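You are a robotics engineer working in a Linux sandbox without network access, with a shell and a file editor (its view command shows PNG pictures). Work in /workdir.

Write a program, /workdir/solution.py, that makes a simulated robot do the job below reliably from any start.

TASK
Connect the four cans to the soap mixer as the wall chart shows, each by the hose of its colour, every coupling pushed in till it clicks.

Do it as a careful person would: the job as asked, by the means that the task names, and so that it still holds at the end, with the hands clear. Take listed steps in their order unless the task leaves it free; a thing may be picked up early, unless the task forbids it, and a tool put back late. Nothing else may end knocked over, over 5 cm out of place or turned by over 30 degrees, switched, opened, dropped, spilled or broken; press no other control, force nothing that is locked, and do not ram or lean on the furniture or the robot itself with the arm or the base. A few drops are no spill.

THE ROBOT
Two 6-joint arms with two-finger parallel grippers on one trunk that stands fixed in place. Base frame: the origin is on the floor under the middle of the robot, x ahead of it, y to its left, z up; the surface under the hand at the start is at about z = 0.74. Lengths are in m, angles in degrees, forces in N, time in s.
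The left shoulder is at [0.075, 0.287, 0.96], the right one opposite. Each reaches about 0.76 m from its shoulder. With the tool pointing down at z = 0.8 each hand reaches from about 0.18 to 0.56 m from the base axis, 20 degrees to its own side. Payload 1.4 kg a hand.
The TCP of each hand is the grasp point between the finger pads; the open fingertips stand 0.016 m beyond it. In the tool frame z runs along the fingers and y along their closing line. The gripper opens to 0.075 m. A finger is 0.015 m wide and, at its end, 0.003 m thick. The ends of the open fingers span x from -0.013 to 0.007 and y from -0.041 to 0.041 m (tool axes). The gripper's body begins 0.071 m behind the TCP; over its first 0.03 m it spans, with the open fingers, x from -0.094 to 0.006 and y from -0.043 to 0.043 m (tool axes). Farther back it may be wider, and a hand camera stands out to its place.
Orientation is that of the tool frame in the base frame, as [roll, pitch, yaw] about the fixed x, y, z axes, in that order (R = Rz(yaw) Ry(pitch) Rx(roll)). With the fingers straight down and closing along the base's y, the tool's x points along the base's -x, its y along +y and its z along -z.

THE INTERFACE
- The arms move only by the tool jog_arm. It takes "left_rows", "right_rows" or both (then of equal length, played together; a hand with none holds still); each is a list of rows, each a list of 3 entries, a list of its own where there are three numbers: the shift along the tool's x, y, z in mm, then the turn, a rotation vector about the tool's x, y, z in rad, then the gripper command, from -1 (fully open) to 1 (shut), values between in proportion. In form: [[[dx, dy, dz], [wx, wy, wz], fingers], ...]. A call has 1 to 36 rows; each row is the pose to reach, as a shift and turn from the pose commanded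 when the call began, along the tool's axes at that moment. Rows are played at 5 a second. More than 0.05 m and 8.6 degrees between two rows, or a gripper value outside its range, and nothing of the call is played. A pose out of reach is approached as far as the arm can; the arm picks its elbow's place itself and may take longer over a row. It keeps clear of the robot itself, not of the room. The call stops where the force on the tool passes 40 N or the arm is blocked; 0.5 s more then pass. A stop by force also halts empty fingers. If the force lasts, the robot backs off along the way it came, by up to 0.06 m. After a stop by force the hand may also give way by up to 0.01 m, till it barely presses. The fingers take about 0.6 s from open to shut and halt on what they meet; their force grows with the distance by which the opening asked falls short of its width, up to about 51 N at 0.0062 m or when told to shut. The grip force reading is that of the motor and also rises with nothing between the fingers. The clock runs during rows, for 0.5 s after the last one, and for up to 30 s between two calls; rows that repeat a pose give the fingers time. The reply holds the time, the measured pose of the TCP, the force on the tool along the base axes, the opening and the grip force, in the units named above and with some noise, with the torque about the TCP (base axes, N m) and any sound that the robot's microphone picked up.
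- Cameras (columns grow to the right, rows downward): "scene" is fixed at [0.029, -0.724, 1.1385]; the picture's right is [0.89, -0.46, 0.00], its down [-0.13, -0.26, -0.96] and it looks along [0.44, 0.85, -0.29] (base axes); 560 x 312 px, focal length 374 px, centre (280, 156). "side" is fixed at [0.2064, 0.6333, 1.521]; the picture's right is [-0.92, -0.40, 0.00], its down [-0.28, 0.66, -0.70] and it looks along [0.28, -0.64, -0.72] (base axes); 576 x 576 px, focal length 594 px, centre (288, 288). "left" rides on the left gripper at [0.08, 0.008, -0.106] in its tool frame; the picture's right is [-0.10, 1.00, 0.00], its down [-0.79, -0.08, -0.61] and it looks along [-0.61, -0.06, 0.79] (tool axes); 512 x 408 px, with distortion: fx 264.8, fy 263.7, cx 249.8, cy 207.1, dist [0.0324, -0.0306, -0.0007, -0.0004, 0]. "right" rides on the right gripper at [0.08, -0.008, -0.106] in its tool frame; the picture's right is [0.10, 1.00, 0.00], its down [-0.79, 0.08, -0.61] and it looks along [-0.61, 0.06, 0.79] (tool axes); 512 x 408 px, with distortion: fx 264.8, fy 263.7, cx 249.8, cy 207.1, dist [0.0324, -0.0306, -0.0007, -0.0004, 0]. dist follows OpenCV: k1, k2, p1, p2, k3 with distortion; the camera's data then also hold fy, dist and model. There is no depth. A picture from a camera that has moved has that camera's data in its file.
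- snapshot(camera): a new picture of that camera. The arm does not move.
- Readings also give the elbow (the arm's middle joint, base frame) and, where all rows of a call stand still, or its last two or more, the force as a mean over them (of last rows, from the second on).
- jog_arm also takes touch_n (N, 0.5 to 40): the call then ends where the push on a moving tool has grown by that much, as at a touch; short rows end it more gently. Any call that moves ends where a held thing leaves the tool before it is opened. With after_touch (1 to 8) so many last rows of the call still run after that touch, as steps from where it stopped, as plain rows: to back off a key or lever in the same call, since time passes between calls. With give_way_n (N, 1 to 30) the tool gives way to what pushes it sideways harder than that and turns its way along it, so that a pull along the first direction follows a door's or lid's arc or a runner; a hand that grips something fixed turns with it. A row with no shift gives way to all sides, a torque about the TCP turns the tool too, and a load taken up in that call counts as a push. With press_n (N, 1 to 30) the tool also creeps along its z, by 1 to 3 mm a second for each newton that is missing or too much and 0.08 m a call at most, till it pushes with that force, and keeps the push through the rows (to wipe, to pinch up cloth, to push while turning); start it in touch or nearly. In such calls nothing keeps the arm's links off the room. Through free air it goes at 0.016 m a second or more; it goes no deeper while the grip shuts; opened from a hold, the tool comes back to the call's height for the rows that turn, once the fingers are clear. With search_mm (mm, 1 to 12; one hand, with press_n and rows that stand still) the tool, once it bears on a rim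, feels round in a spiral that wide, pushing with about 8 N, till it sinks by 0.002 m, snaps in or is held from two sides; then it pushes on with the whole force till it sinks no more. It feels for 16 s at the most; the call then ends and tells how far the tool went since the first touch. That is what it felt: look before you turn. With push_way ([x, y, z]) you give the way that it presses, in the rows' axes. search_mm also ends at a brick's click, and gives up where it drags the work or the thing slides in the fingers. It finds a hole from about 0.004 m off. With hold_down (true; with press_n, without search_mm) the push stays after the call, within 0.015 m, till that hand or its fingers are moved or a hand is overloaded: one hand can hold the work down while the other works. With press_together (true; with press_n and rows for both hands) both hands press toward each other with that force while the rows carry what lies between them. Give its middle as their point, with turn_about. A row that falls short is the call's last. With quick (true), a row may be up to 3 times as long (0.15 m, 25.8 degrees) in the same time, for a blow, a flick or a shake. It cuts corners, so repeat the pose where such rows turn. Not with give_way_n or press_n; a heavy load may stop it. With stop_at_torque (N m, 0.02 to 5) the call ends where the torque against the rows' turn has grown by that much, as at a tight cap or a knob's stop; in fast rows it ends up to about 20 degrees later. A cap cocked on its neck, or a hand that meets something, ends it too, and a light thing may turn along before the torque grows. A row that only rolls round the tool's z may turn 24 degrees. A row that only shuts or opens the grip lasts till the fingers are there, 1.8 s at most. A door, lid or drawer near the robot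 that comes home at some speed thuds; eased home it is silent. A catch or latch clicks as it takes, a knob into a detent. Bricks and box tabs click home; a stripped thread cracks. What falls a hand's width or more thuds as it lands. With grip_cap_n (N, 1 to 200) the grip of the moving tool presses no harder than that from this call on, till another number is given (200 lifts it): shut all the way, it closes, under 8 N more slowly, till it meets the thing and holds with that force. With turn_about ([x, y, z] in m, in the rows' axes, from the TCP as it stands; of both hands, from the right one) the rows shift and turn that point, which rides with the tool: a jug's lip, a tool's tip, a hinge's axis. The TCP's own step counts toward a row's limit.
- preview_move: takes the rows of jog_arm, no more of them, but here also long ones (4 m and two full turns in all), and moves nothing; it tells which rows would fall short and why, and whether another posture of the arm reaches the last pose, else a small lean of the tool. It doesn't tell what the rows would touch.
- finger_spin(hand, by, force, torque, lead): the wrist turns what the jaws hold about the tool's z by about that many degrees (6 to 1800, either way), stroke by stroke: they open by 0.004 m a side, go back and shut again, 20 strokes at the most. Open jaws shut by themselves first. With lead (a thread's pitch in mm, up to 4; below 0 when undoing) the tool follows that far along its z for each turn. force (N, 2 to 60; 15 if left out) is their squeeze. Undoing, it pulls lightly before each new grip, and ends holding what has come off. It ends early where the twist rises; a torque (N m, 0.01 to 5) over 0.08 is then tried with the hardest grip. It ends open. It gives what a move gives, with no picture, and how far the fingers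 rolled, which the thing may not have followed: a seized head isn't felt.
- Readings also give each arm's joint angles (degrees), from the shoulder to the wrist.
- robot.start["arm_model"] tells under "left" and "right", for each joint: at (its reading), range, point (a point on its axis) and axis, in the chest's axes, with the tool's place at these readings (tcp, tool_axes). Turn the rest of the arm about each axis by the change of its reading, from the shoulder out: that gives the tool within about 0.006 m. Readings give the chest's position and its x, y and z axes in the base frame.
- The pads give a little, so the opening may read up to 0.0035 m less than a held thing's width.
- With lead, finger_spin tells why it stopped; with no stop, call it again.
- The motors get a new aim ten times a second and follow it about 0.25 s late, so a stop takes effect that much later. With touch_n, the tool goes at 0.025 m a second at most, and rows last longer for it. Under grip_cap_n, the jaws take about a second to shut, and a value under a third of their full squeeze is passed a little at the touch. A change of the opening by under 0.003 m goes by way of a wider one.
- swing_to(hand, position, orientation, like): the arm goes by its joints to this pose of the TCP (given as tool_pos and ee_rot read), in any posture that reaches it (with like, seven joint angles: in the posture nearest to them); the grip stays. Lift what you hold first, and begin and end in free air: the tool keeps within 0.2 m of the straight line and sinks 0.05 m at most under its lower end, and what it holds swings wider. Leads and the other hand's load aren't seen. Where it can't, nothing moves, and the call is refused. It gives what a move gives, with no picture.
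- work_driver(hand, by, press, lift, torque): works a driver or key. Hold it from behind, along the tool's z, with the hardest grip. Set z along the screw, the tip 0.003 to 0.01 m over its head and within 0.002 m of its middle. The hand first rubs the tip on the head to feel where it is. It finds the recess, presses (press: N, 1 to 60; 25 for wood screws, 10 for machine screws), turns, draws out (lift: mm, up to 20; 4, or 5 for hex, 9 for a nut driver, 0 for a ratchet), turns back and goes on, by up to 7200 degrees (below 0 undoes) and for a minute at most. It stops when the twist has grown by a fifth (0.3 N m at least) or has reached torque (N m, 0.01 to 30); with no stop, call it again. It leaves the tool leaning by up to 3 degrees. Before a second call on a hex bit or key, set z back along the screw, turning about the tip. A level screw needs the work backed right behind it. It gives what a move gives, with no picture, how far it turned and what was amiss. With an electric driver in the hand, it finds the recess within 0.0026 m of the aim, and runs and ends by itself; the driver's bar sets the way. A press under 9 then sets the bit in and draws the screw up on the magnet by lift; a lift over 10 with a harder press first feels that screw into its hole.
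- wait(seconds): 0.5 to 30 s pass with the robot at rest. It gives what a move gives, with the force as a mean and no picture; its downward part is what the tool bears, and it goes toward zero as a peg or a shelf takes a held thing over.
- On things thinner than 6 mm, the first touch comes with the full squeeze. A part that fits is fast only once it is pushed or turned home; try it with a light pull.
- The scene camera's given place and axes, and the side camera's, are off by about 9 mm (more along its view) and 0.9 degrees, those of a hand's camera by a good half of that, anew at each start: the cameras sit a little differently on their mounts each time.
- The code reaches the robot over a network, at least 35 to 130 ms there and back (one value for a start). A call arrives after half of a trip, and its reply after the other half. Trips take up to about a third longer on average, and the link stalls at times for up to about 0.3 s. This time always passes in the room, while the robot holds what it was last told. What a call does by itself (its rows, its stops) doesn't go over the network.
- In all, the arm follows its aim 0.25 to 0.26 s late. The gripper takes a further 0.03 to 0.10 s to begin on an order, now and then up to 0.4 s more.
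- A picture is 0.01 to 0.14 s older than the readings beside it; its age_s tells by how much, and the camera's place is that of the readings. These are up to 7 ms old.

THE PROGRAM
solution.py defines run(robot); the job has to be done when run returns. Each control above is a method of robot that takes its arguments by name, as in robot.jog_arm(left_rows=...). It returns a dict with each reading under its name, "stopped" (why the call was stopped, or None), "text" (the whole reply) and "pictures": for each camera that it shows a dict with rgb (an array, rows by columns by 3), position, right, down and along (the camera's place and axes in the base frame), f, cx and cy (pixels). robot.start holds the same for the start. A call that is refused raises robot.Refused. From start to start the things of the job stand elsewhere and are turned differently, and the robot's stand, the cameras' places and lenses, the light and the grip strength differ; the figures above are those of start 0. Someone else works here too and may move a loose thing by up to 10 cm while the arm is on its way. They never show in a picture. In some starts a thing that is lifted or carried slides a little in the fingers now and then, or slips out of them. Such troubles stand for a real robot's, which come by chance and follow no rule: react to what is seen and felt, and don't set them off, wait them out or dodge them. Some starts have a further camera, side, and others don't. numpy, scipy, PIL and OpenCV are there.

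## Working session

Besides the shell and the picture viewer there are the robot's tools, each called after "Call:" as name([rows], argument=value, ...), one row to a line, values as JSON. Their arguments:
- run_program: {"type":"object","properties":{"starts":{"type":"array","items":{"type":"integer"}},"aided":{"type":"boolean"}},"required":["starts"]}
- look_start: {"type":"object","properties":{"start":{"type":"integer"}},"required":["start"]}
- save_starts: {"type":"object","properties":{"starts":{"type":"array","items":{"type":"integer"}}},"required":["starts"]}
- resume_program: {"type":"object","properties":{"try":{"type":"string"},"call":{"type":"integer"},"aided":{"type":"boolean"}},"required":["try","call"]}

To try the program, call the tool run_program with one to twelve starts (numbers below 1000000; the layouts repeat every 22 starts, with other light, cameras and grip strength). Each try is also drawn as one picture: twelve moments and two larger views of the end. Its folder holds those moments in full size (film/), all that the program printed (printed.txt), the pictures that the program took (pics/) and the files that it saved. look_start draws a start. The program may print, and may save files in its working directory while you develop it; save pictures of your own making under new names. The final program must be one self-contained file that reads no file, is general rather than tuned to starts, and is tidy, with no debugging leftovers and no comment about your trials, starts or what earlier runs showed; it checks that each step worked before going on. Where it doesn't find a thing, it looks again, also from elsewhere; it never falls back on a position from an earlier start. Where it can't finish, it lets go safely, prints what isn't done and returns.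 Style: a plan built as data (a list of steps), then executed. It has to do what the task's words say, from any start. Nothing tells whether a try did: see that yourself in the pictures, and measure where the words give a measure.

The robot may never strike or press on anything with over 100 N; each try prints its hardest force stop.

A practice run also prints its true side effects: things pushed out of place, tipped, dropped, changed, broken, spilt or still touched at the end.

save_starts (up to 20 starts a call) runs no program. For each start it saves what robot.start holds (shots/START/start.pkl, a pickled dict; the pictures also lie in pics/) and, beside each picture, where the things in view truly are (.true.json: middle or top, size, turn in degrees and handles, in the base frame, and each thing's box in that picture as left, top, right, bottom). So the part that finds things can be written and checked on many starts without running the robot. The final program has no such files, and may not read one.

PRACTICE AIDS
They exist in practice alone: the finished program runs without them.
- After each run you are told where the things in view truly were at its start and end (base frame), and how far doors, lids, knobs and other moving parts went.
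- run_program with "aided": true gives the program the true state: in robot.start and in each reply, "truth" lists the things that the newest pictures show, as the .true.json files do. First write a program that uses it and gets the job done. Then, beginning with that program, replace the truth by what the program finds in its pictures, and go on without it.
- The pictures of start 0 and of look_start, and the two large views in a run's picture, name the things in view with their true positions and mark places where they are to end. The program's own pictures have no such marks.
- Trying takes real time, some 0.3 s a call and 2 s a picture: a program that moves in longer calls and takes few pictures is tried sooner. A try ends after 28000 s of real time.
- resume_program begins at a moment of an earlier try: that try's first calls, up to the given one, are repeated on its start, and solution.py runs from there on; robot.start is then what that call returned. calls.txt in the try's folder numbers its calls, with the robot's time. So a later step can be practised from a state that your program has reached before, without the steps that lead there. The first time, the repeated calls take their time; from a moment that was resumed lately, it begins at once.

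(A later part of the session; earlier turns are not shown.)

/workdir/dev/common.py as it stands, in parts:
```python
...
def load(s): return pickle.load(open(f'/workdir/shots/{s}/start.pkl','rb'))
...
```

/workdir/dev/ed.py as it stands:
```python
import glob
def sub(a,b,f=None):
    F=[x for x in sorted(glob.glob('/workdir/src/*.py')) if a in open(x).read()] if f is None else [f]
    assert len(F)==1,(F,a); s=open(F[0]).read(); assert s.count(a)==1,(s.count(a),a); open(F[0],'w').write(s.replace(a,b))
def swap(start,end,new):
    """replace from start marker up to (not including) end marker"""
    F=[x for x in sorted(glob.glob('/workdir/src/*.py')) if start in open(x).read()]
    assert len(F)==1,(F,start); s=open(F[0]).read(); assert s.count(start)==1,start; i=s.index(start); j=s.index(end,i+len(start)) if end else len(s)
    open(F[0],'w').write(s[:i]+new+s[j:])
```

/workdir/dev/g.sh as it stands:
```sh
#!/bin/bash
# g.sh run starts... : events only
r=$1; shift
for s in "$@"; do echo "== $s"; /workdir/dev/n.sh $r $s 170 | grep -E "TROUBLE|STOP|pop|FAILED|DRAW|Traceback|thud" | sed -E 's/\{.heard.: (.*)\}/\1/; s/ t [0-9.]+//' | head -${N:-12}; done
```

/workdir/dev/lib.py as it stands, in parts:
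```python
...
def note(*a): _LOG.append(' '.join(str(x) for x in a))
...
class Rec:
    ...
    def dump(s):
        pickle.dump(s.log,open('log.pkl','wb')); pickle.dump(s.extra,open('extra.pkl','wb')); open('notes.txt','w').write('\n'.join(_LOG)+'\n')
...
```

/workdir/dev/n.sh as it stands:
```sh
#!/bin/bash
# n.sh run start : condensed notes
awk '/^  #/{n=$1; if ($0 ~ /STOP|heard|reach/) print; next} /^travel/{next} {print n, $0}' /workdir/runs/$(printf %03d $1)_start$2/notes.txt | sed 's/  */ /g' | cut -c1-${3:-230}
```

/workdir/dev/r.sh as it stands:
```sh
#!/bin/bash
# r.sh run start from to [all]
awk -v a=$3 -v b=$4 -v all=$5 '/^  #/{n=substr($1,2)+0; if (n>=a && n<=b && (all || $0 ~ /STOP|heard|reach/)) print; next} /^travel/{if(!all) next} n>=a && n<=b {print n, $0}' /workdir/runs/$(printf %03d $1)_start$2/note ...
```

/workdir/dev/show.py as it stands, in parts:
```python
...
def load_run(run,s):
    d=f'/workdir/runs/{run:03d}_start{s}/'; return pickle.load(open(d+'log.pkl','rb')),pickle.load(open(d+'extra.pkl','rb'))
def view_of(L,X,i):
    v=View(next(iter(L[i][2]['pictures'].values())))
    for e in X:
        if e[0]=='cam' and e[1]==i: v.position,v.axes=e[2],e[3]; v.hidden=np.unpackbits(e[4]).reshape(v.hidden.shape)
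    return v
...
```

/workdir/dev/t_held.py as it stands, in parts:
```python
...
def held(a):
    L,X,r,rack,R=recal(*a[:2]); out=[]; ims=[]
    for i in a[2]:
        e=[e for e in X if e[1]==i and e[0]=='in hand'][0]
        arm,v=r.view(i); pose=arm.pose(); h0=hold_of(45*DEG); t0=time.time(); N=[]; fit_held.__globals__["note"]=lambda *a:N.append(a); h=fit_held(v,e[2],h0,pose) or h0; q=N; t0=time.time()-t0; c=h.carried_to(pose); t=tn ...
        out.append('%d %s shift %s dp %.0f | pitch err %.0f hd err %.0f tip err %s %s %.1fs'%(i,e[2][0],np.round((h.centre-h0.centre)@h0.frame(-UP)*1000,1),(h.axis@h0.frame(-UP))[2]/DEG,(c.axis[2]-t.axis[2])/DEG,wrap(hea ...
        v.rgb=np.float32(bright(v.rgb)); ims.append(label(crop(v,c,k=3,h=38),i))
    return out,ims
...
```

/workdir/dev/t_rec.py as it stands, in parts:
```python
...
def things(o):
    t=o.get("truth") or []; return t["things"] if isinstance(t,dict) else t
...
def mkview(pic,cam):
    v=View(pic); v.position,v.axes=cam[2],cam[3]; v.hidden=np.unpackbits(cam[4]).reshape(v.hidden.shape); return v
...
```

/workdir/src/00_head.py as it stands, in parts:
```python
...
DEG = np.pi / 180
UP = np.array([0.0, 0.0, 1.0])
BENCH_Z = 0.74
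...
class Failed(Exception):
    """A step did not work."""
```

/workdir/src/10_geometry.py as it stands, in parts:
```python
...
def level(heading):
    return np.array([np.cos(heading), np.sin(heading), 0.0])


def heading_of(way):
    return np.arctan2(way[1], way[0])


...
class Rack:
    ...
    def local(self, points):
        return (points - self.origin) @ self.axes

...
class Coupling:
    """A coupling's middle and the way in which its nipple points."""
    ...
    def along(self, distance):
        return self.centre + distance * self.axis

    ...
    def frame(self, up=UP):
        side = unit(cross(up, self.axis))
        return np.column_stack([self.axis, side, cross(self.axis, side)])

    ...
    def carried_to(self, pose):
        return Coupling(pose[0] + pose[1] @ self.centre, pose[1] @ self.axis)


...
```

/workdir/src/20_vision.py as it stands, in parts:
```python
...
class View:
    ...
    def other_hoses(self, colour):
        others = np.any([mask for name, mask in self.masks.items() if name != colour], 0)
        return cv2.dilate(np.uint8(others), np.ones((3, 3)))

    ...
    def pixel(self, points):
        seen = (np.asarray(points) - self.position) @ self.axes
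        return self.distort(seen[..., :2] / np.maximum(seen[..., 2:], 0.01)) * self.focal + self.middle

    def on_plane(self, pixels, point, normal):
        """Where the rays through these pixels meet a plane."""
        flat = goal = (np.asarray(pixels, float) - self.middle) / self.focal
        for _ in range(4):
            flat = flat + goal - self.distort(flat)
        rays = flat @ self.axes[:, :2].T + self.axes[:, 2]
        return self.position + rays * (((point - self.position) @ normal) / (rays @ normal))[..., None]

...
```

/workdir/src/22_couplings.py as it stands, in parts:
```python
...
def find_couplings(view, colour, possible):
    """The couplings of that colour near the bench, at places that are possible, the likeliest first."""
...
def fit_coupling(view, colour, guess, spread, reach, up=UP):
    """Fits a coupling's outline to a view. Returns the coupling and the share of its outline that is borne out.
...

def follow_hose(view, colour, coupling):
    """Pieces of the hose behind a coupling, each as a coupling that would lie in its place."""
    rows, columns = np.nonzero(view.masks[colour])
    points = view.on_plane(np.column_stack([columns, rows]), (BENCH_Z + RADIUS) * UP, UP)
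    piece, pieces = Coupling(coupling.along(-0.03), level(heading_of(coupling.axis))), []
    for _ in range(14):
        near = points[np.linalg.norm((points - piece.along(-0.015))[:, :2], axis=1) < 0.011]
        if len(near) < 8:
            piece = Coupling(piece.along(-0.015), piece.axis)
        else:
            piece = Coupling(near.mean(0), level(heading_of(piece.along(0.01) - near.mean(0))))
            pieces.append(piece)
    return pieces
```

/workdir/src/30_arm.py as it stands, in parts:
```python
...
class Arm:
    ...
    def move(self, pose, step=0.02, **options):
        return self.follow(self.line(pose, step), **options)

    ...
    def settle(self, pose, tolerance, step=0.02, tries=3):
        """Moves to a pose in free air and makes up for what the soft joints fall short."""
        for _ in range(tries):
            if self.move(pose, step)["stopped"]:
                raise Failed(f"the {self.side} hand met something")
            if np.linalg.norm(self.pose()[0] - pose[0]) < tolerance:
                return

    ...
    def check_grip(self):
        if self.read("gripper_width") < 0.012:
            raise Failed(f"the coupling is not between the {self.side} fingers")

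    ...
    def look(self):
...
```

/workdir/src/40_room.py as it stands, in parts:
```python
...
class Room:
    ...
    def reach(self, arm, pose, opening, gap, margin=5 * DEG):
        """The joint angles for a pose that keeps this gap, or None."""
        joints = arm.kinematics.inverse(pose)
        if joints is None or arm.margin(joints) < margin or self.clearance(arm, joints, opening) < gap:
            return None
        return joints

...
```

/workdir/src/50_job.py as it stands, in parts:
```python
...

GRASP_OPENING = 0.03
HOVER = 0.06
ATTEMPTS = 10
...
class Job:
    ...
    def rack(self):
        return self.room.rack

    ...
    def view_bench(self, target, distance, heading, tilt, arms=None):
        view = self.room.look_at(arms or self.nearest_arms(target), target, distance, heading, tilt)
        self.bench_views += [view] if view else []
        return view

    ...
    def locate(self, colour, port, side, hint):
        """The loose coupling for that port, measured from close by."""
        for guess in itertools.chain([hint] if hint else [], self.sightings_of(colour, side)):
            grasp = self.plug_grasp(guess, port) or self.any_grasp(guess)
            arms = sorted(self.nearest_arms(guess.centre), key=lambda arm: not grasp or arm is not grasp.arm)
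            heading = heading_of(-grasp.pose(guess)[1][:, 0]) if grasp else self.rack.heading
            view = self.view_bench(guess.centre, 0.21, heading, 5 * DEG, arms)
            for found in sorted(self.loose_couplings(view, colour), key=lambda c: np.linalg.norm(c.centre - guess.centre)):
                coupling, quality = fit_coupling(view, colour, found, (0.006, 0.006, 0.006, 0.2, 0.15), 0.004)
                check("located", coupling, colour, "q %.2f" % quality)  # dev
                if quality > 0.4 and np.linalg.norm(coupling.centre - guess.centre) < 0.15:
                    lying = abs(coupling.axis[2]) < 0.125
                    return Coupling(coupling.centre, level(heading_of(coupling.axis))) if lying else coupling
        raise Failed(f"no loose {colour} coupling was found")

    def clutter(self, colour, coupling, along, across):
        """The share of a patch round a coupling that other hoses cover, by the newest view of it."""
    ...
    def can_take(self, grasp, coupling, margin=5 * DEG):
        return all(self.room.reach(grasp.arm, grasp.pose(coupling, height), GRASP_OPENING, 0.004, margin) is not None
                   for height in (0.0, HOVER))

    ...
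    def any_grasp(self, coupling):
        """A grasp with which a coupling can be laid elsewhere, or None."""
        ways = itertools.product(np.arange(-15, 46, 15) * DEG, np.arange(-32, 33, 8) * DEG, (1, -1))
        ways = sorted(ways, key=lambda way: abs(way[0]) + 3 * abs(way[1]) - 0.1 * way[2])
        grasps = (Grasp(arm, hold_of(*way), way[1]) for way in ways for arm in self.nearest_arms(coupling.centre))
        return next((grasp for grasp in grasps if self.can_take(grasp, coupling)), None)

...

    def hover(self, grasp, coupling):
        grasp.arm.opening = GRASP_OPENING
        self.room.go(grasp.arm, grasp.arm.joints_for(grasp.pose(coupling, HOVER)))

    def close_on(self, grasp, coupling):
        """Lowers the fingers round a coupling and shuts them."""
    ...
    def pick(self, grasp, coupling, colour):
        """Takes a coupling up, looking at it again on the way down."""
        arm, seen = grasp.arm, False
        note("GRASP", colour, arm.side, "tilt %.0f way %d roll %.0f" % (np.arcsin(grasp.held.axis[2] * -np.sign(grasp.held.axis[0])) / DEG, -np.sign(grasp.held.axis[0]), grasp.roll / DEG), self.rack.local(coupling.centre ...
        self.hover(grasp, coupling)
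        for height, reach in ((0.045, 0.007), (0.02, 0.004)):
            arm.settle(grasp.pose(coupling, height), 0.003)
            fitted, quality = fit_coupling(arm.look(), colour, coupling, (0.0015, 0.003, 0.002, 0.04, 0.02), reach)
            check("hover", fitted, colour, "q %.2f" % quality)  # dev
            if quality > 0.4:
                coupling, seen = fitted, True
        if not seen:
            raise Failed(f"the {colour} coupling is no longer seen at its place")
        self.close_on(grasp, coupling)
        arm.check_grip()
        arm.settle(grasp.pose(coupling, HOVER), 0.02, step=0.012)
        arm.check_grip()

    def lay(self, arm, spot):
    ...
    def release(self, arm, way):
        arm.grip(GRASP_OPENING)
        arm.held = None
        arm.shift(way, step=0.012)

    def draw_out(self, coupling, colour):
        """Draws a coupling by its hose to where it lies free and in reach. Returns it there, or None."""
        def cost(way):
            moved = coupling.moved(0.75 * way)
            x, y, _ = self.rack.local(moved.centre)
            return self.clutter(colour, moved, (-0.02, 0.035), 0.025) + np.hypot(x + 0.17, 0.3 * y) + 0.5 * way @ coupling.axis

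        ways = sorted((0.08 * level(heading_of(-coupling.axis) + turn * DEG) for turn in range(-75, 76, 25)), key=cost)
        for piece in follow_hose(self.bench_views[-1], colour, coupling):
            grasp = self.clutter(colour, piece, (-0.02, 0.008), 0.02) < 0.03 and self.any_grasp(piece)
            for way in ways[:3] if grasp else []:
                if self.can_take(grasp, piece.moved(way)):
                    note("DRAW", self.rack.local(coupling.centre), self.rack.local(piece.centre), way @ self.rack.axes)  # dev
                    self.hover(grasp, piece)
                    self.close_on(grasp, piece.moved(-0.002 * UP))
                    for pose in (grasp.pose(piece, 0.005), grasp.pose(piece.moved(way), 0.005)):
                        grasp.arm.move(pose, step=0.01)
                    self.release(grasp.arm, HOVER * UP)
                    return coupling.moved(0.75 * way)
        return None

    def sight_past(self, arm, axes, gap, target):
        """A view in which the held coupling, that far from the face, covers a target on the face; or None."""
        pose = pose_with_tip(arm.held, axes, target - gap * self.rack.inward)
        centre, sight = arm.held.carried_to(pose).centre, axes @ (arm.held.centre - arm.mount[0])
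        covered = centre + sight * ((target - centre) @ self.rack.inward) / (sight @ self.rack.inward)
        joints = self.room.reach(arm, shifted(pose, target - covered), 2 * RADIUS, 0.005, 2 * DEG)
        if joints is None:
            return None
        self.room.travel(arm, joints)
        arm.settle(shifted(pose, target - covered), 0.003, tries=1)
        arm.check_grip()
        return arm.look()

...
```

```bash
cd /workdir/dev; ./g.sh 15 6 10 11 17; python3 plugs.py 15
```

```text
== 6
#185 TROUBLE the green coupling sits askew in the fingers
== 10
#174 TROUBLE the coupling is not between the right fingers
 #175 r 2 [-0. 0. 0.] [0.3934, 0.0963, 0.8108] F [0.1, 0.2, 0.2] w 0.0 STOP stopped in row 2 (right hand): the held thing left the tool 
#198 TROUBLE the green coupling sits askew in the fingers
== 11
#238 DRAW [-0.162 -0.12 0.008] [-0.167 -0.055 0.011] [-0.04 0.069 0. ]
== 17
#155 TROUBLE the green coupling is no longer seen at its place
6 #70 bRc mouth 1.9 1.6 |kept p 4.1/4 0.45 [(13.0,49)] p 3.9 dz -0.7 touch 4 sweeps 0 first [ 5 0 -0] 4 CLICK@14
6 #106 bLm mouth -0.1 0.6 |kept p 2.0/2 0.43 [(15.0,36)] p 2.6 dz -0.7 touch 2 sweeps 2 first [-0 -1 2] 1 CLICK@17
6 #140 gRc mouth -1.3 -0.4 |kept p 2.2/0 0.41 [(7.5,19),(14.0,50)] p 1.5 dz -0.2 touch 2 sweeps 6 first [-0 -2 1] 1 CLICK@23
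6 #182 gRm mouth 0.0 0.0 |kept p 1.9/3 0.44 [(14.0,25),(24.0,12),(26.0,13),(28.0,13),(39.0,42)] p 27.8 dz 14.5 touch 0 sweeps 0 the green coupling sits askew in the fingers
6 #206 gRm mouth -1.9 0.5 |kept p 2.1/0 0.39 [(13.0,32)] p 1.2 dz -1.0 touch 2 sweeps 4 first [-0 0 3] 2 CLICK@20
6 #244 rLc mouth -0.1 0.9 |kept p 4.2/5 0.45 [(5.5,21),(14.5,43)] p 5.3 dz -0.5 touch 4 sweeps 0 first [7 0 0] 3 CLICK@14
6 #279 rRm mouth -0.2 0.9 |kept p 2.0/1 0.47 [(14.5,37)] p 1.6 dz -0.6 touch 2 sweeps 2 first [-0 0 2] 1 CLICK@17
6 #331 yLc mouth 0.7 -0.7 |kept p 2.0/0 0.51 [(7.5,19),(15.5,34)] p 2.4 dz -1.2 touch 2 sweeps 2 first [1 0 0] 0 CLICK@17
6 #363 yLm mouth 0.1 -0.3 |kept p 2.3/2 0.47 [(6.5,18),(15.5,21)] p 2.8 dz -0.7 touch 4 sweeps 0 first [7 0 0] 1 CLICK@14
10 #73 bRc mouth 2.7 -0.1 |kept p 3.9/4 0.45 [(7.5,18),(14.0,42)] p 5.1 dz -0.6 touch 4 sweeps 0 first [ 7 0 -0] 4 CLICK@17
10 #106 bRm mouth 1.1 -0.8 |kept p 2.2/2 0.44 [(6.5,20),(12.5,30)] p 2.1 dz -0.8 touch 5 sweeps 0 first [ 7 0 -0] 2 CLICK@17
10 #142 gRc mouth -0.3 0.2 |kept p 2.2/1 0.42 [(12.0,43)] p 1.5 dz -0.1 touch 2 sweeps 2 first [ 0 -1 1] 1 CLICK@20
10 #195 gRm mouth -0.1 -0.1 |kept p 2.1/11 0.43 [(26.5,43)] p 13.6 dz 1.6 touch 0 sweeps 0 the green coupling sits askew in the fingers
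10 #236 gRm mouth 0.7 -0.6 |kept p 1.9/1 0.40 [(11.5,32)] p 1.5 dz 0.1 touch 2 sweeps 3 first [0 2 3] 2 CLICK@17
10 #271 yLc mouth 1.1 -0.4 |kept p 2.1/11 0.57 [(8.0,8),(21.0,29)] p 12.4 dz 0.5 touch 2 sweeps 2 first [1 1 1] 2 CLICK@20
10 #306 yLm mouth -0.3 -0.2 |kept p 2.4/2 0.51 [(5.5,16),(9.0,12),(13.0,17)] p 2.1 dz -1.0 touch 4 sweeps 0 first [ 7 0 -0] 2 CLICK@14
10 #347 rLc mouth 0.5 0.1 |kept p 6.1/6 0.49 [(10.5,29)] p 5.1 dz -0.3 touch 3 sweeps 0 first [ 7 0 -0] 4 CLICK@14
10 #383 rRm mouth -1.6 -0.6 |kept p 1.9/1 0.45 [(6.5,19),(11.5,28)] p 0.8 dz -0.9 touch 2 sweeps 2 first [ 0 -2 2] 3 CLICK@17
11 #68 gRc mouth -0.9 -0.7 |kept p 1.9/1 0.45 [(11.5,46)] p 1.3 dz -1.2 touch 2 sweeps 2 first [ 0 -4 -2] 1 CLICK@20
11 #104 gRm mouth -0.8 0.5 |kept p 2.0/2 0.42 [(6.5,21),(12.5,38)] p 2.5 dz -0.5 touch 2 sweeps 4 first [ 0 -1 4] 2 CLICK@26
11 #146 bRc mouth 3.1 1.4 |kept p 4.3/4 0.46 [(12.0,39)] p 3.3 dz -0.6 touch 4 sweeps 0 first [ 7 0 -0] 2 CLICK@14
11 #179 bRm mouth 2.1 0.5 |kept p 2.2/1 0.45 [(10.5,30)] p 0.7 dz -1.1 touch 2 sweeps 3 first [0 3 1] 3 CLICK@20
11 #216 yLc mouth 2.0 -0.3 |kept p 2.3/1 0.47 [(12.0,50)] p 1.1 dz -1.3 touch 5 sweeps 0 first [ 7 0 -0] 2 CLICK@17
11 #264 yLm mouth 1.2 0.5 |kept p 2.0/1 0.47 [(8.0,21),(11.5,37)] p 1.4 dz -0.6 touch 3 sweeps 2 first [ 3 -0 -0] 2 CLICK@17
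11 #317 rRc mouth 0.0 -0.6 |kept p 2.0/0 0.45 [(11.0,54)] p 0.6 dz -1.3 touch 2 sweeps 2 first [1 1 1] 2 CLICK@26
11 #357 rRm mouth -0.9 1.0 |kept p 2.0/3 0.43 [(6.0,29),(14.0,22)] p 3.3 dz 0.6 touch 3 sweeps 0 first [4 0 0] 1 CLICK@17
17 #66 bLc mouth 0.9 -0.2 |kept p 2.4/4 0.42 [(13.0,41)] p 3.6 dz -0.4 touch 2 sweeps 2 first [1 0 0] 3 CLICK@23
17 #105 bLm mouth -1.0 0.7 |kept p 2.2/3 0.43 [(11.5,25)] p 2.0 dz -1.5 touch 2 sweeps 2 first [-0 -2 2] 3 CLICK@17
17 #186 gRc mouth -2.4 -1.7 |kept p 2.4/4 0.46 [] p 2.4 dz 0.6 touch 3 sweeps 2 first [ 2 -0 0] 3 CLICK@17
17 #221 gRm mouth -2.4 -0.0 |kept p 2.0/0 0.39 [(14.0,21)] p 1.9 dz -1.1 touch 2 sweeps 2 first [-0 -1 2] 0 CLICK@17
17 #255 yLc mouth 0.9 -0.8 |kept p 2.0/2 0.46 [(11.0,31)] p 0.9 dz -1.1 touch 2 sweeps 3 first [-0 4 1] 4 CLICK@17
17 #288 yLm mouth 1.0 0.4 |kept p 2.2/2 0.46 [(11.0,21)] p 1.4 dz -0.7 touch 3 sweeps 2 first [ 3 -0 -0] 2 CLICK@17
17 #326 rLc mouth -0.9 0.9 |kept p 2.1/3 0.43 [(11.5,36)] p 1.5 dz -1.4 touch 5 sweeps 0 first [ 7 -0 0] 3 CLICK@14
17 #362 rRm mouth -1.6 0.7 |kept p 2.6/2 0.49 [(14.5,26)] p 2.4 dz -0.6 touch 2 sweeps 2 first [-0 -0 2] 2 CLICK@17
```

```bash
cd /workdir/dev && ./r.sh 15 6 160 186; ./r.sh 15 17 120 170 | grep -v " P "; ./r.sh 15 10 165 200; python3 show.py 15 -p -n3 6: 180-185 17: 145-155
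```

```text
 #160 r 2 [-10.9 -0.4 2.4] [0.4777, -0.3208, 0.8015] F [-15.3, 0.9, -8.1] w 0.0163 {'heard': 'snap'}
160 P 23 aim [17.2 -0.6 0.] at [19.2 -0.6 3.1] true [13. 0. 0.] 0 CLICK
161 P 0 aim [16.2 -0.6 0.] at [15. -1.1 -0.6] true [13. 0. 0.] 0 CLICK
163 STEP plug the green hose into the mixer
167 located err [4.1 0.9 0.] dh 0.4 pitch -0.1/0 q 0.82
167 GRASP green right tilt 45 way 1 roll 0 [-0.18 0.126 0.011] 95
170 hover err [3.6 -0.5 1.2] dh -0.3 pitch 0.8/0 q 0.72
172 hover err [3.4 -0.2 1.] dh -1.0 pitch 0.8/0 q 0.62
175 gripped 0.0163 off plan [0.253 -1.723 -0.005]
182 mouth [0. 0. 0.]
185 kept err [3.2 -0.1 -0.9] dh -0.8 pitch 1.9/3
185 disc 0.44 [(14.0, 25), (24.0, 12), (26.0, 13), (28.0, 13), (39.0, 42)]
185 in hand err [2.3 0.6 2.] dh -1.3 pitch 27.8/3 tip change [-3.586 0.8 14.549]
185 TROUBLE the green coupling sits askew in the fingers
121 STEP plug the green hose into its can
127 located err [-8.9 0.1 -4.8] dh -12.8 pitch 11.4/-1 q 0.84
127 GRASP green left tilt 15 way 1 roll 8 [-0.054 -0.127 0.006] -72
132 hover err [-2.9 -0.4 -0.9] dh -9.0 pitch 11.2/-1 q 0.67
134 hover err [-0.2 -0.7 -3.2] dh -8.3 pitch 10.6/-1 q 0.74
140 gripped 0.0166 off plan [-0.444 0.142 -1.771]
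141 LAY [-0.12 -0.12 0.009] -30
150 located err [3.3 3.8 -13.3] dh 0.3 pitch -4.1/-15 q 0.98
150 GRASP green right tilt 0 way -1 roll 0 [-0.087 -0.154 0.] -86
153 hover err [3.1 -3. -12.5] dh 1.5 pitch 0.0/-15 q 0.27
155 hover err [1.9 -2.8 -12.1] dh -0.2 pitch -0.3/-14 q 0.23
155 TROUBLE the green coupling is no longer seen at its place
157 located err [-6.6 -3.2 -10.] dh 7.1 pitch -5.5/-13 q 0.84
157 GRASP green right tilt 0 way -1 roll 0 [-0.094 -0.145 0.004] -79
160 hover err [-5.8 -4.9 -9.9] dh 8.3 pitch -0.5/-13 q 0.73
162 hover err [-6.5 -4.9 -7.9] dh 8.4 pitch -0.7/-13 q 0.77
165 gripped 0.0166 off plan [-0.19 -0.646 -1.16]
166 LAY [-0.1 -0.24 0.009] -60
168 hover err [1.4 2.5 -0.5] dh -0.3 pitch 1.3/0 q 0.79
170 hover err [-0.1 2.5 -0.1] dh -0.2 pitch 2.4/0 q 0.88
173 gripped 0.0163 off plan [-0.481 -0.923 -0.247]
174 TROUBLE the coupling is not between the right fingers
 #175 r 2 [-0. 0. 0.] [0.3934, 0.0963, 0.8108] F [0.1, 0.2, 0.2] w 0.0 STOP stopped in row 2 (right hand): the held thing left the tool 
182 located err [2.3 2.7 -1.1] dh 0.3 pitch 0.3/0 q 0.90
182 GRASP green right tilt 45 way 1 roll 0 [-0.153 0.123 0.01] 92
186 hover err [1.4 1.9 0.1] dh -0.6 pitch 1.3/0 q 0.79
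188 hover err [0.5 2.5 -0.] dh -0.4 pitch 2.2/0 q 0.90
191 gripped 0.0163 off plan [-0.919 0.252 0.7]
195 mouth [0. -0.123 -0.081]
198 kept err [-1.3 0.8 1.] dh -0.1 pitch 2.1/11
198 disc 0.43 [(26.5, 43)]
198 in hand err [-1.4 1.2 -2.6] dh -0.2 pitch 13.6/11 tip change [-0.705 0.4 1.638]
198 TROUBLE the green coupling sits askew in the fingers
```

View /workdir/view/a.png

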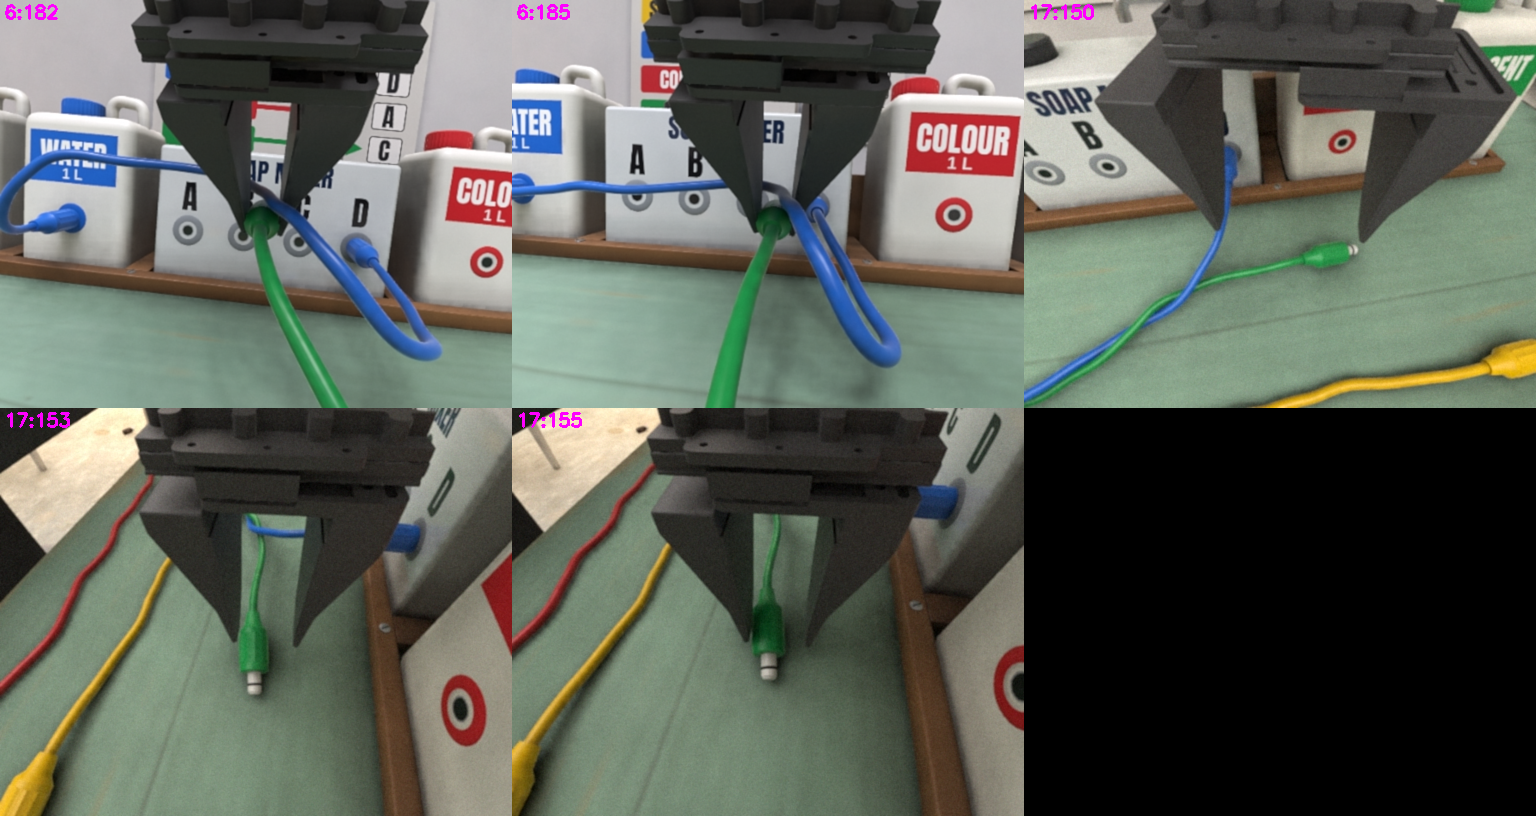

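```bash
cd /workdir/dev && cat > t_loc.py <<'E'
from t_rec import *
def mk(runs):
    out=[]
    for run in runs:
        for d in sorted(glob.glob(f'/workdir/runs/{run:03d}_start*')):
            s=int(d.split('start')[-1]); L,X=load_run(run,s)
            if (run,s)==(12,3): continue
            for e in X:
                if e[0]=='located':
                    i=e[1]; o=L[i][2]; T=[t for t in things(o) if t['name']==e[2]+' coupling']
                    if T:
                        t=min(T,key=lambda t:np.linalg.norm(t['centre']-e[3]))
                        out.append(((run,s,i),next(iter(o['pictures'].values())),[c for c in X if c[0]=='cam' and c[1]==i][0],e[2],t))
    pickle.dump(out,open('/tmp/loc.pkl','wb'))
if sys.argv[1:2]==['mk']: mk(map(int,sys.argv[2:]))
C=pickle.load(open('/tmp/loc.pkl','rb')); F=[]
for key,pic,cam,col,t in C:
    v=mkview(pic,cam); f=find_couplings(v,col,lambda p:np.linalg.norm(p-t['centre'])<.04)
    if f: F.append((key,v,col,f[0],t))
print(len(F),'true z',np.percentile([t['centre'][2]-.74 for *_,t in F],[0,50,80,90,95,100]),'pitch',np.percentile([t['tilt']-90 for *_,t in F],[0,5,10,50,90,95,100]))
for sp in ((.006,.006,.006,.2,.15),(.006,.006,.003,.2,.15),(.006,.006,.0015,.2,.15),(.006,.006,.0008,.2,.15),(.006,.006,.0008,.2,.05)):
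    E=[]
    for key,v,col,f,t in F:
        c,q=fit_coupling(v,col,f,sp,.004); E.append((*((c.centre-t['centre'])@Coupling(c.centre,level(heading_of(c.axis))).frame()*1000),np.arcsin(c.axis[2])/DEG-(t['tilt']-90),q,t['tilt']-90,t['centre'][2]*1000-749))
    E=np.array(E); print(sp,'\n',E[:,:5].mean(0).round(2),E[:,:5].std(0).round(2),abs(E[:,:4]).max(0).round(1),E[:,4].min()); print(E[(abs(E[:,5])>5)|(E[:,6]>3)].round(1).tolist())
E
python3 t_loc.py mk 12 14 15
```

```text
155 true z [0.009 0.009 0.009 0.009 0.01  0.012] pitch [-15.   -2.3   0.    0.    0.    0.    5. ]
(0.006, 0.006, 0.006, 0.2, 0.15) 
 [ 1.41 -0.16 -1.31  0.87  0.95] [4.18 2.38 3.56 4.   0.06] [11.7  7.2 13.3 17.2] 0.7368421052631579
[[1.7, 0.0, -3.2, 1.8, 1.0, -8.0, 2.0], [4.1, -0.0, -2.7, 3.8, 1.0, -6.0, 1.0], [3.3, 3.8, -13.3, 10.9, 1.0, -15.0, 3.0], [-7.0, -2.4, -10.0, 7.5, 0.8, -13.0, 3.0], [0.2, -2.4, -4.5, -1.5, 1.0, -7.0, 2.0]]
(0.006, 0.006, 0.003, 0.2, 0.15) 
 [ 1.31 -0.17 -0.93  0.45  0.95] [3.95 2.37 2.52 4.03 0.06] [10.5  7.2  9.5 18.8] 0.7692307692307693
[[1.6, 0.0, -3.1, 1.8, 1.0, -8.0, 2.0], [3.8, -0.1, -2.1, 3.1, 1.0, -6.0, 1.0], [2.1, 1.7, -9.5, 3.8, 1.0, -15.0, 3.0], [-5.7, -2.3, -6.5, 11.4, 0.9, -13.0, 3.0], [-0.2, -2.3, -3.7, -2.3, 1.0, -7.0, 2.0]]
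(0.006, 0.006, 0.0015, 0.2, 0.15) 
 [ 1.17 -0.17 -0.43 -0.13  0.95] [3.82 2.39 1.16 4.89 0.07] [10.6  7.2  4.8 20.5] 0.7358490566037735
[[1.3, 0.0, -2.6, 1.1, 1.0, -8.0, 2.0], [3.5, -0.1, -1.5, 2.6, 1.0, -6.0, 1.0], [0.4, -0.6, -4.8, -2.9, 0.9, -15.0, 3.0], [-4.8, -2.4, -4.3, 12.8, 0.9, -13.0, 3.0], [-0.6, -2.1, -2.8, -3.4, 1.0, -7.0, 2.0]]
(0.006, 0.006, 0.0008, 0.2, 0.15) 
 [ 1.11 -0.18 -0.2  -0.37  0.94] [3.83 2.42 0.6  5.48 0.07] [11.6  7.2  3.6 20.8] 0.75
[[1.0, -0.0, -2.2, 0.5, 1.0, -8.0, 2.0], [3.3, -0.1, -1.2, 2.3, 1.0, -6.0, 1.0], [-0.1, -1.1, -3.6, -4.0, 0.8, -15.0, 3.0], [-4.2, -2.3, -3.4, 13.0, 0.9, -13.0, 3.0], [-0.8, -2.0, -2.3, -3.8, 1.0, -7.0, 2.0]]
(0.006, 0.006, 0.0008, 0.2, 0.05) 
 [ 1.11 -0.18 -0.27 -0.11  0.93] [3.86 2.41 0.71 2.59 0.09] [11.5  7.2  3.8 13.5] 0.6
[[1.2, 0.0, -2.5, 3.3, 1.0, -8.0, 2.0], [3.4, -0.1, -1.4, 4.0, 1.0, -6.0, 1.0], [-0.5, -1.0, -3.8, 13.5, 0.6, -15.0, 3.0], [-4.4, -2.3, -3.4, 13.4, 0.9, -13.0, 3.0], [-1.1, -2.0, -2.6, 5.0, 0.9, -7.0, 2.0]]
```

```bash
cd /workdir/dev && python3 show.py 15 -p -n3 6: 167 170 172 187-200; ./r.sh 15 6 186 204
```

```text
194 located err [3.9 2.4 -6.7] dh 0.2 pitch 2.2/0 q 1.00
194 GRASP green right tilt 45 way 1 roll 0 [-0.084 -0.039 0.004] 3
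197 hover err [3.5 1.9 -2.3] dh -0.3 pitch 1.0/0 q 0.57
199 hover err [2.4 2. -1.1] dh -0.1 pitch 1.8/0 q 0.67
202 gripped 0.0163 off plan [-1.526 0.77 -0.464]
```

View /workdir/view/a.png

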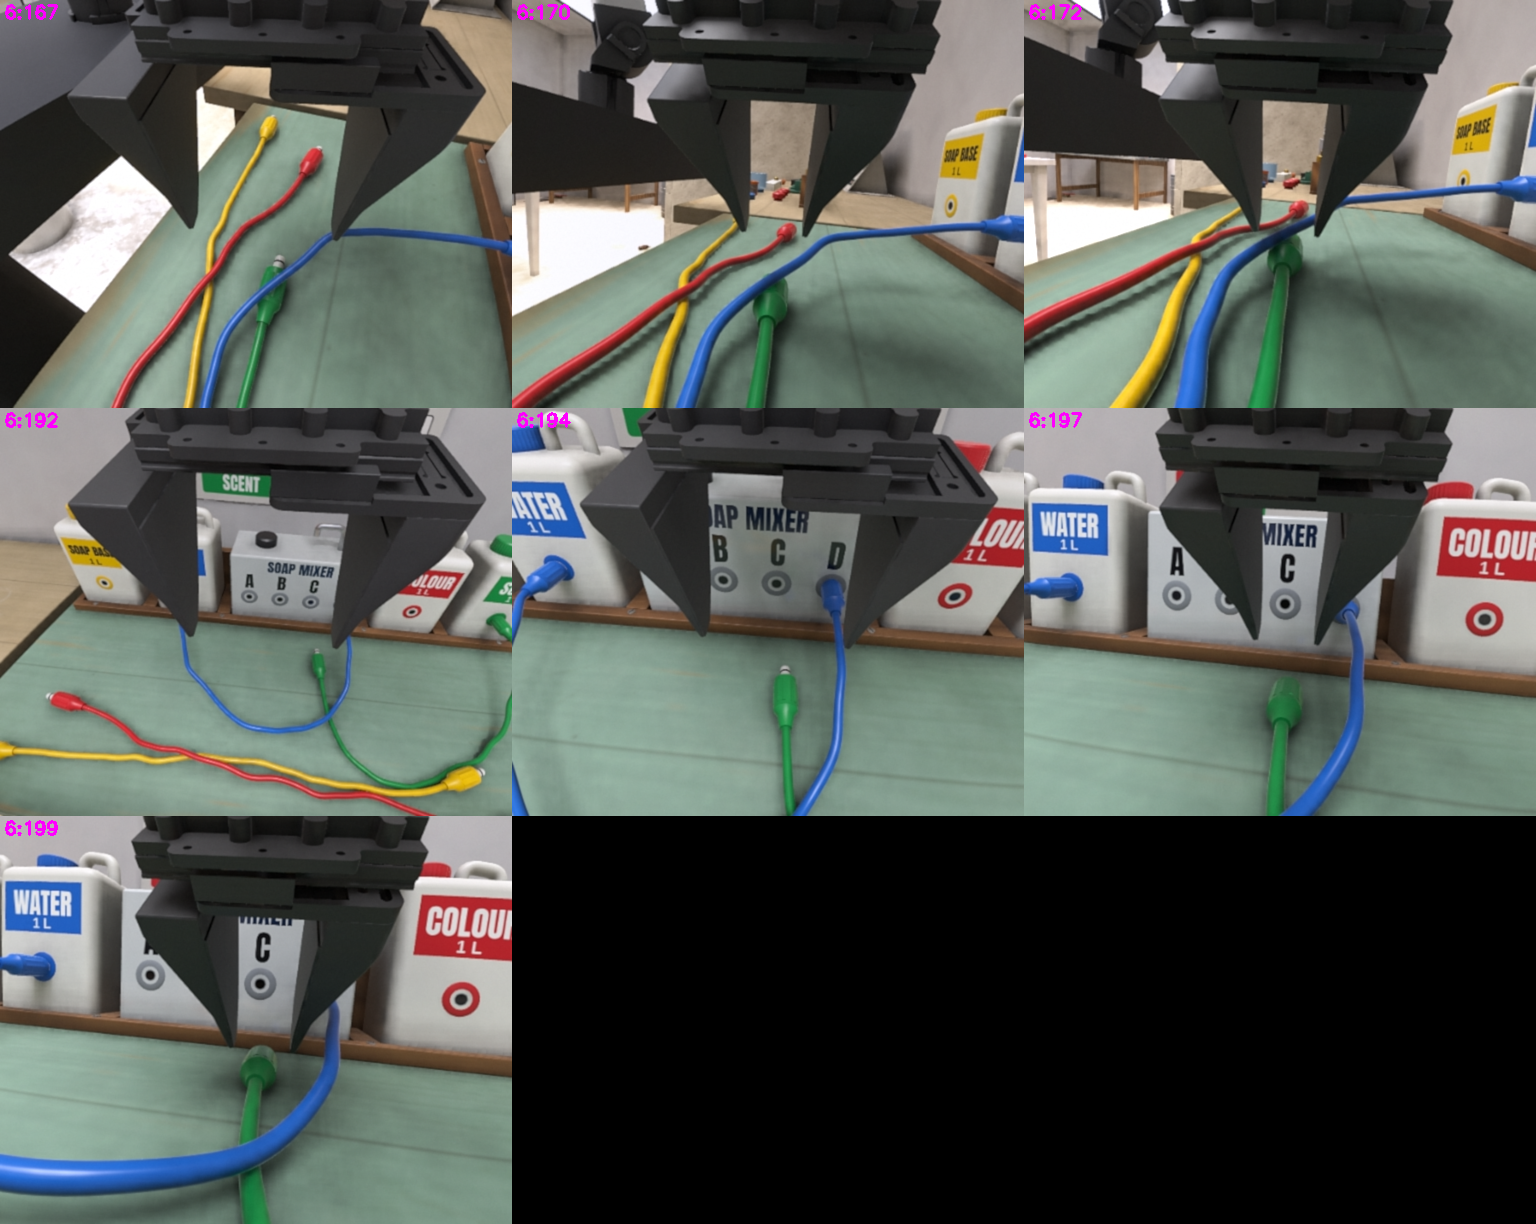

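```bash
cd /workdir/dev && ./r.sh 15 11 238 256 1 | cut -c1-130; python3 - <<'E'
from ed import *
swap("    def draw_out(self, coupling, colour):","    def sight_past(",'''    def draw_out(self, coupling, colour):
        """Draws a coupling by its hose to where it lies free and in reach. Returns it there, or None."""
        def cost(way):
            moved = coupling.moved(0.75 * way)
            x, y, _ = self.rack.local(moved.centre)
            off_middle = np.hypot(x + 0.17, 0.3 * y)
            return self.clutter(colour, moved, (-0.02, 0.035), 0.025) + off_middle + 0.5 * way @ coupling.axis

        view = self.view_bench(coupling.along(-0.08), 0.28, self.rack.heading, 0.0) or self.bench_views[-1]
        ways = sorted((0.08 * level(heading_of(-coupling.axis) + turn * DEG) for turn in range(-75, 76, 25)), key=cost)
        for piece in follow_hose(view, colour, coupling):
            grasp = self.clutter(colour, piece, (-0.018, 0.004), 0.013) < 0.03 and self.any_grasp(piece)
            for way in ways[:4] if grasp else []:
                if self.can_take(grasp, piece.moved(way)):
                    note("DRAW", self.rack.local(coupling.centre), self.rack.local(piece.centre), way @ self.rack.axes)  # dev
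                    self.hover(grasp, piece, HOSE_OPENING)
                    self.close_on(grasp, piece)
                    for pose in (grasp.pose(piece, 0.005), grasp.pose(piece.moved(way), 0.005)):
                        grasp.arm.move(pose, step=0.01)
                    self.release(grasp.arm, HOVER * UP)
                    return coupling.moved(0.75 * way)
        note("NO DRAW")  # dev
        return None

''')
sub('''    def hover(self, grasp, coupling):
        grasp.arm.opening = GRASP_OPENING
''','''    def hover(self, grasp, coupling, opening):
        grasp.arm.opening = opening
''')
sub("        self.hover(grasp, coupling)\n","        self.hover(grasp, coupling, GRASP_OPENING)\n")
sub("GRASP_OPENING = 0.03\n","GRASP_OPENING, HOSE_OPENING = 0.03, 0.02\n")
swap("def follow_hose(","",'''def follow_hose(view, colour, coupling):
    """Pieces of the hose behind a coupling, each as a coupling that is taken in the same way."""
    rows, columns = np.nonzero(view.masks[colour])
    points = view.on_plane(np.column_stack([columns, rows]), (BENCH_Z + 0.004) * UP, UP) + 0.003 * UP
    piece, pieces = Coupling(coupling.along(-0.03), coupling.axis), []
    for _ in range(14):
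        near = points[np.linalg.norm((points - piece.along(-0.015))[:, :2], axis=1) < 0.011]
        if len(near) < 8:
            piece = Coupling(piece.along(-0.015), piece.axis)
        else:
            piece = Coupling(near.mean(0), level(heading_of(piece.along(0.01) - near.mean(0))))
            pieces.append(piece)
    return pieces


def hoses_across(view, colour, coupling):
    """The pixels round a held coupling that show another hose, as thick as if it lay on the coupling."""
    scale, around = view.scale(coupling.centre), np.zeros_like(view.hidden)
    cv2.circle(around, tuple(np.int32(view.pixel(coupling.centre))), int(0.022 * scale), 1, -1)
    brush = cv2.getStructuringElement(cv2.MORPH_ELLIPSE, (int(0.0052 * scale),) * 2)
    return cv2.morphologyEx(view.other_hoses(colour), cv2.MORPH_OPEN, brush) & around
''')
sub('''        arm.settle(grasp.pose(coupling, HOVER), 0.02, step=0.012)
        arm.check_grip()
''','''        caught = 1
        for height in (HOVER, HOVER + 0.025, HOVER + 0.05):
            arm.settle(grasp.pose(coupling, height), 0.02, step=0.012)
            arm.check_grip()
            caught &= hoses_across(arm.look(), colour, arm.held.carried_to(arm.pose()))
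            note("caught", caught.sum())  # dev
            if caught.sum() < 60:
                return
        raise Failed(f"another hose hangs on the {colour} coupling")
''')
sub('''found, (0.006, 0.006, 0.006, 0.2, 0.15), 0.004)''','''found, (0.006, 0.006, 0.002, 0.2, 0.06), 0.004)''')
sub('''                    lying = abs(coupling.axis[2]) < 0.125
                    return Coupling(coupling.centre, level(heading_of(coupling.axis))) if lying else coupling
''','''                    return Coupling(coupling.centre, level(heading_of(coupling.axis)))
''')
E
cat > t_m.py <<'E'
from t_rec import *
R=[]
for run,ss in((15,(6,10,11,17)),(14,(3,4,5,6,7,9))):
  for s in ss:
    L,X=load_run(run,s)
    for e in X:
        if e[0]=='kept':
            v=view_of(L,X,e[1]); c=Coupling(e[3],e[4]); a=hoses_across(v,e[2],c)
            j=max(k for k in range(e[1]) if L[k][0]=='snapshot'); w=view_of(L,X,j); w.position,w.axes=v.position,v.axes; b=hoses_across(w,e[2],c)
            if a.sum() or b.sum(): print(run,s,e[1],a.sum(),b.sum(),(a&b).sum())
E
python3 t_m.py
```

```text
 #238 snapshot left
238 located err [2. -2.7 -3.1] dh -0.9 pitch 1.9/0 q 0.98
238 DRAW [-0.162 -0.12 0.008] [-0.167 -0.055 0.011] [-0.04 0.069 0.]
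238 travel left 2 gap 0.035 of 0.020 [-44. -10. 102. 69. 73. -41.]
 #239 l 26 [421.4 74. -412.5] [0.3718, 0.4228, 1.0182] F [-0.7, -1.0, -3.5] w 0.0746 
 #240 l 7 [90.5 17.7 -59.7] [0.2748, 0.4743, 1.0339] F [2.4, 2.6, 2.4] w 0.0746 
240 travel right 2 gap 0.035 of 0.020 [37. 34. 99. 47. 90. -56.]
 #241 r 19 [23.5 368.5 228.1] [0.3695, -0.1078, 0.8201] F [-4.0, -3.4, 1.3] w 0.0299 
 #242 r 4 [3. -2.8 46.] [0.3744, -0.1093, 0.774] F [-0.2, 0.1, 2.1] w 0.0299 
 #243 r 5 [0.5 1.6 17.8] [0.3773, -0.1081, 0.7606] F [0.6, 2.8, 9.5] w 0.0299 
 #244 r 4 [-0. -0. -0.] [0.3849, -0.1072, 0.7604] F [1.4, 0.1, 9.3] w 0.0068 
244 gripped 0.0068 off plan [1.542 -12.365 -3.544]
 #245 r 3 [2.5 11.5 -3.6] [0.3818, -0.1069, 0.7615] F [2.5, 0.6, 4.8] w 0.0068 
 #246 r 10 [-66.7 50.2 -3.3] [0.3618, -0.0476, 0.7716] F [11.2, -8.4, 4.9] w 0.007 
 #247 r 4 [-0. -0. -0.] [0.3179, -0.0449, 0.7648] F [-0.7, -1.2, 2.3] w 0.0299 
 #248 r 7 [0.3 3.4 -59.9] [0.3157, -0.0463, 0.8221] F [0.1, 0.5, -3.2] w 0.0299 
248 travel right 2 gap 0.035 of 0.020 [-45. -10. 103. 68. 73. -42.]
 #249 r 21 [428.2 42.9 -203.6] [0.268, -0.4745, 1.027] F [2.0, 0.0, -0.2] w 0.0749 
249 travel left 2 gap 0.040 of 0.020 [55. 51. 62. 54. 83. -29.]
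 #250 l 26 [-63.3 -511.4 202.] [0.3966, -0.043, 0.8785] F [-3.1, 2.2, 1.4] w 0.0746 
 #251 l 4 [-41.7 -65. 47.3] [0.3431, -0.1085, 0.8469] F [-4.7, 7.0, 0.8] w 0.0746 
 #252 snapshot left
252 located err [-0.7 -1.2 -0.1] dh -0.1 pitch -2.3/0 q 0.98
252 GRASP yellow left tilt 45 way 1 roll 0 [-0.189 -0.057 0.011] -74
252 travel left 2 gap 0.034 of 0.020 [50. 34. 109. -5. 73. -18.]
 #253 l 7 [11.9 9.2 20.6] [0.3524, -0.102, 0.8213] F [2.6, -3.8, -1.7] w 0.0304 
 #254 l 2 [8.6 -1. 9.3] [0.3526, -0.1032, 0.8113] F [-1.0, 1.8, 1.5] w 0.0304 
 #255 snapshot left
255 hover err [-0.8 -1.5 -0.5] dh -0.5 pitch 0.2/0 q 0.94
 #256 l 3 [20.9 -1.5 18.7] [0.3508, -0.1043, 0.7838] F [0.2, 0.1, 2.8] w 0.0304 
15 6 185 968 681 596
15 6 209 199 439 0
15 6 282 0 20 0
15 6 366 414 392 0
15 10 198 266 316 0
15 10 239 144 453 0
15 10 386 678 477 207
15 11 182 56 317 0
15 11 360 244 487 0
15 17 224 254 446 0
15 17 365 569 431 134
14 3 195 116 352 0
14 3 370 634 377 202
14 4 203 301 381 0
14 4 385 0 422 0
14 5 193 239 449 0
14 5 336 521 374 215
14 6 199 551 484 222
14 6 407 163 0 0
14 7 380 705 436 229
14 7 446 399 435 22
14 9 384 279 379 56
14 9 449 272 421 0
```

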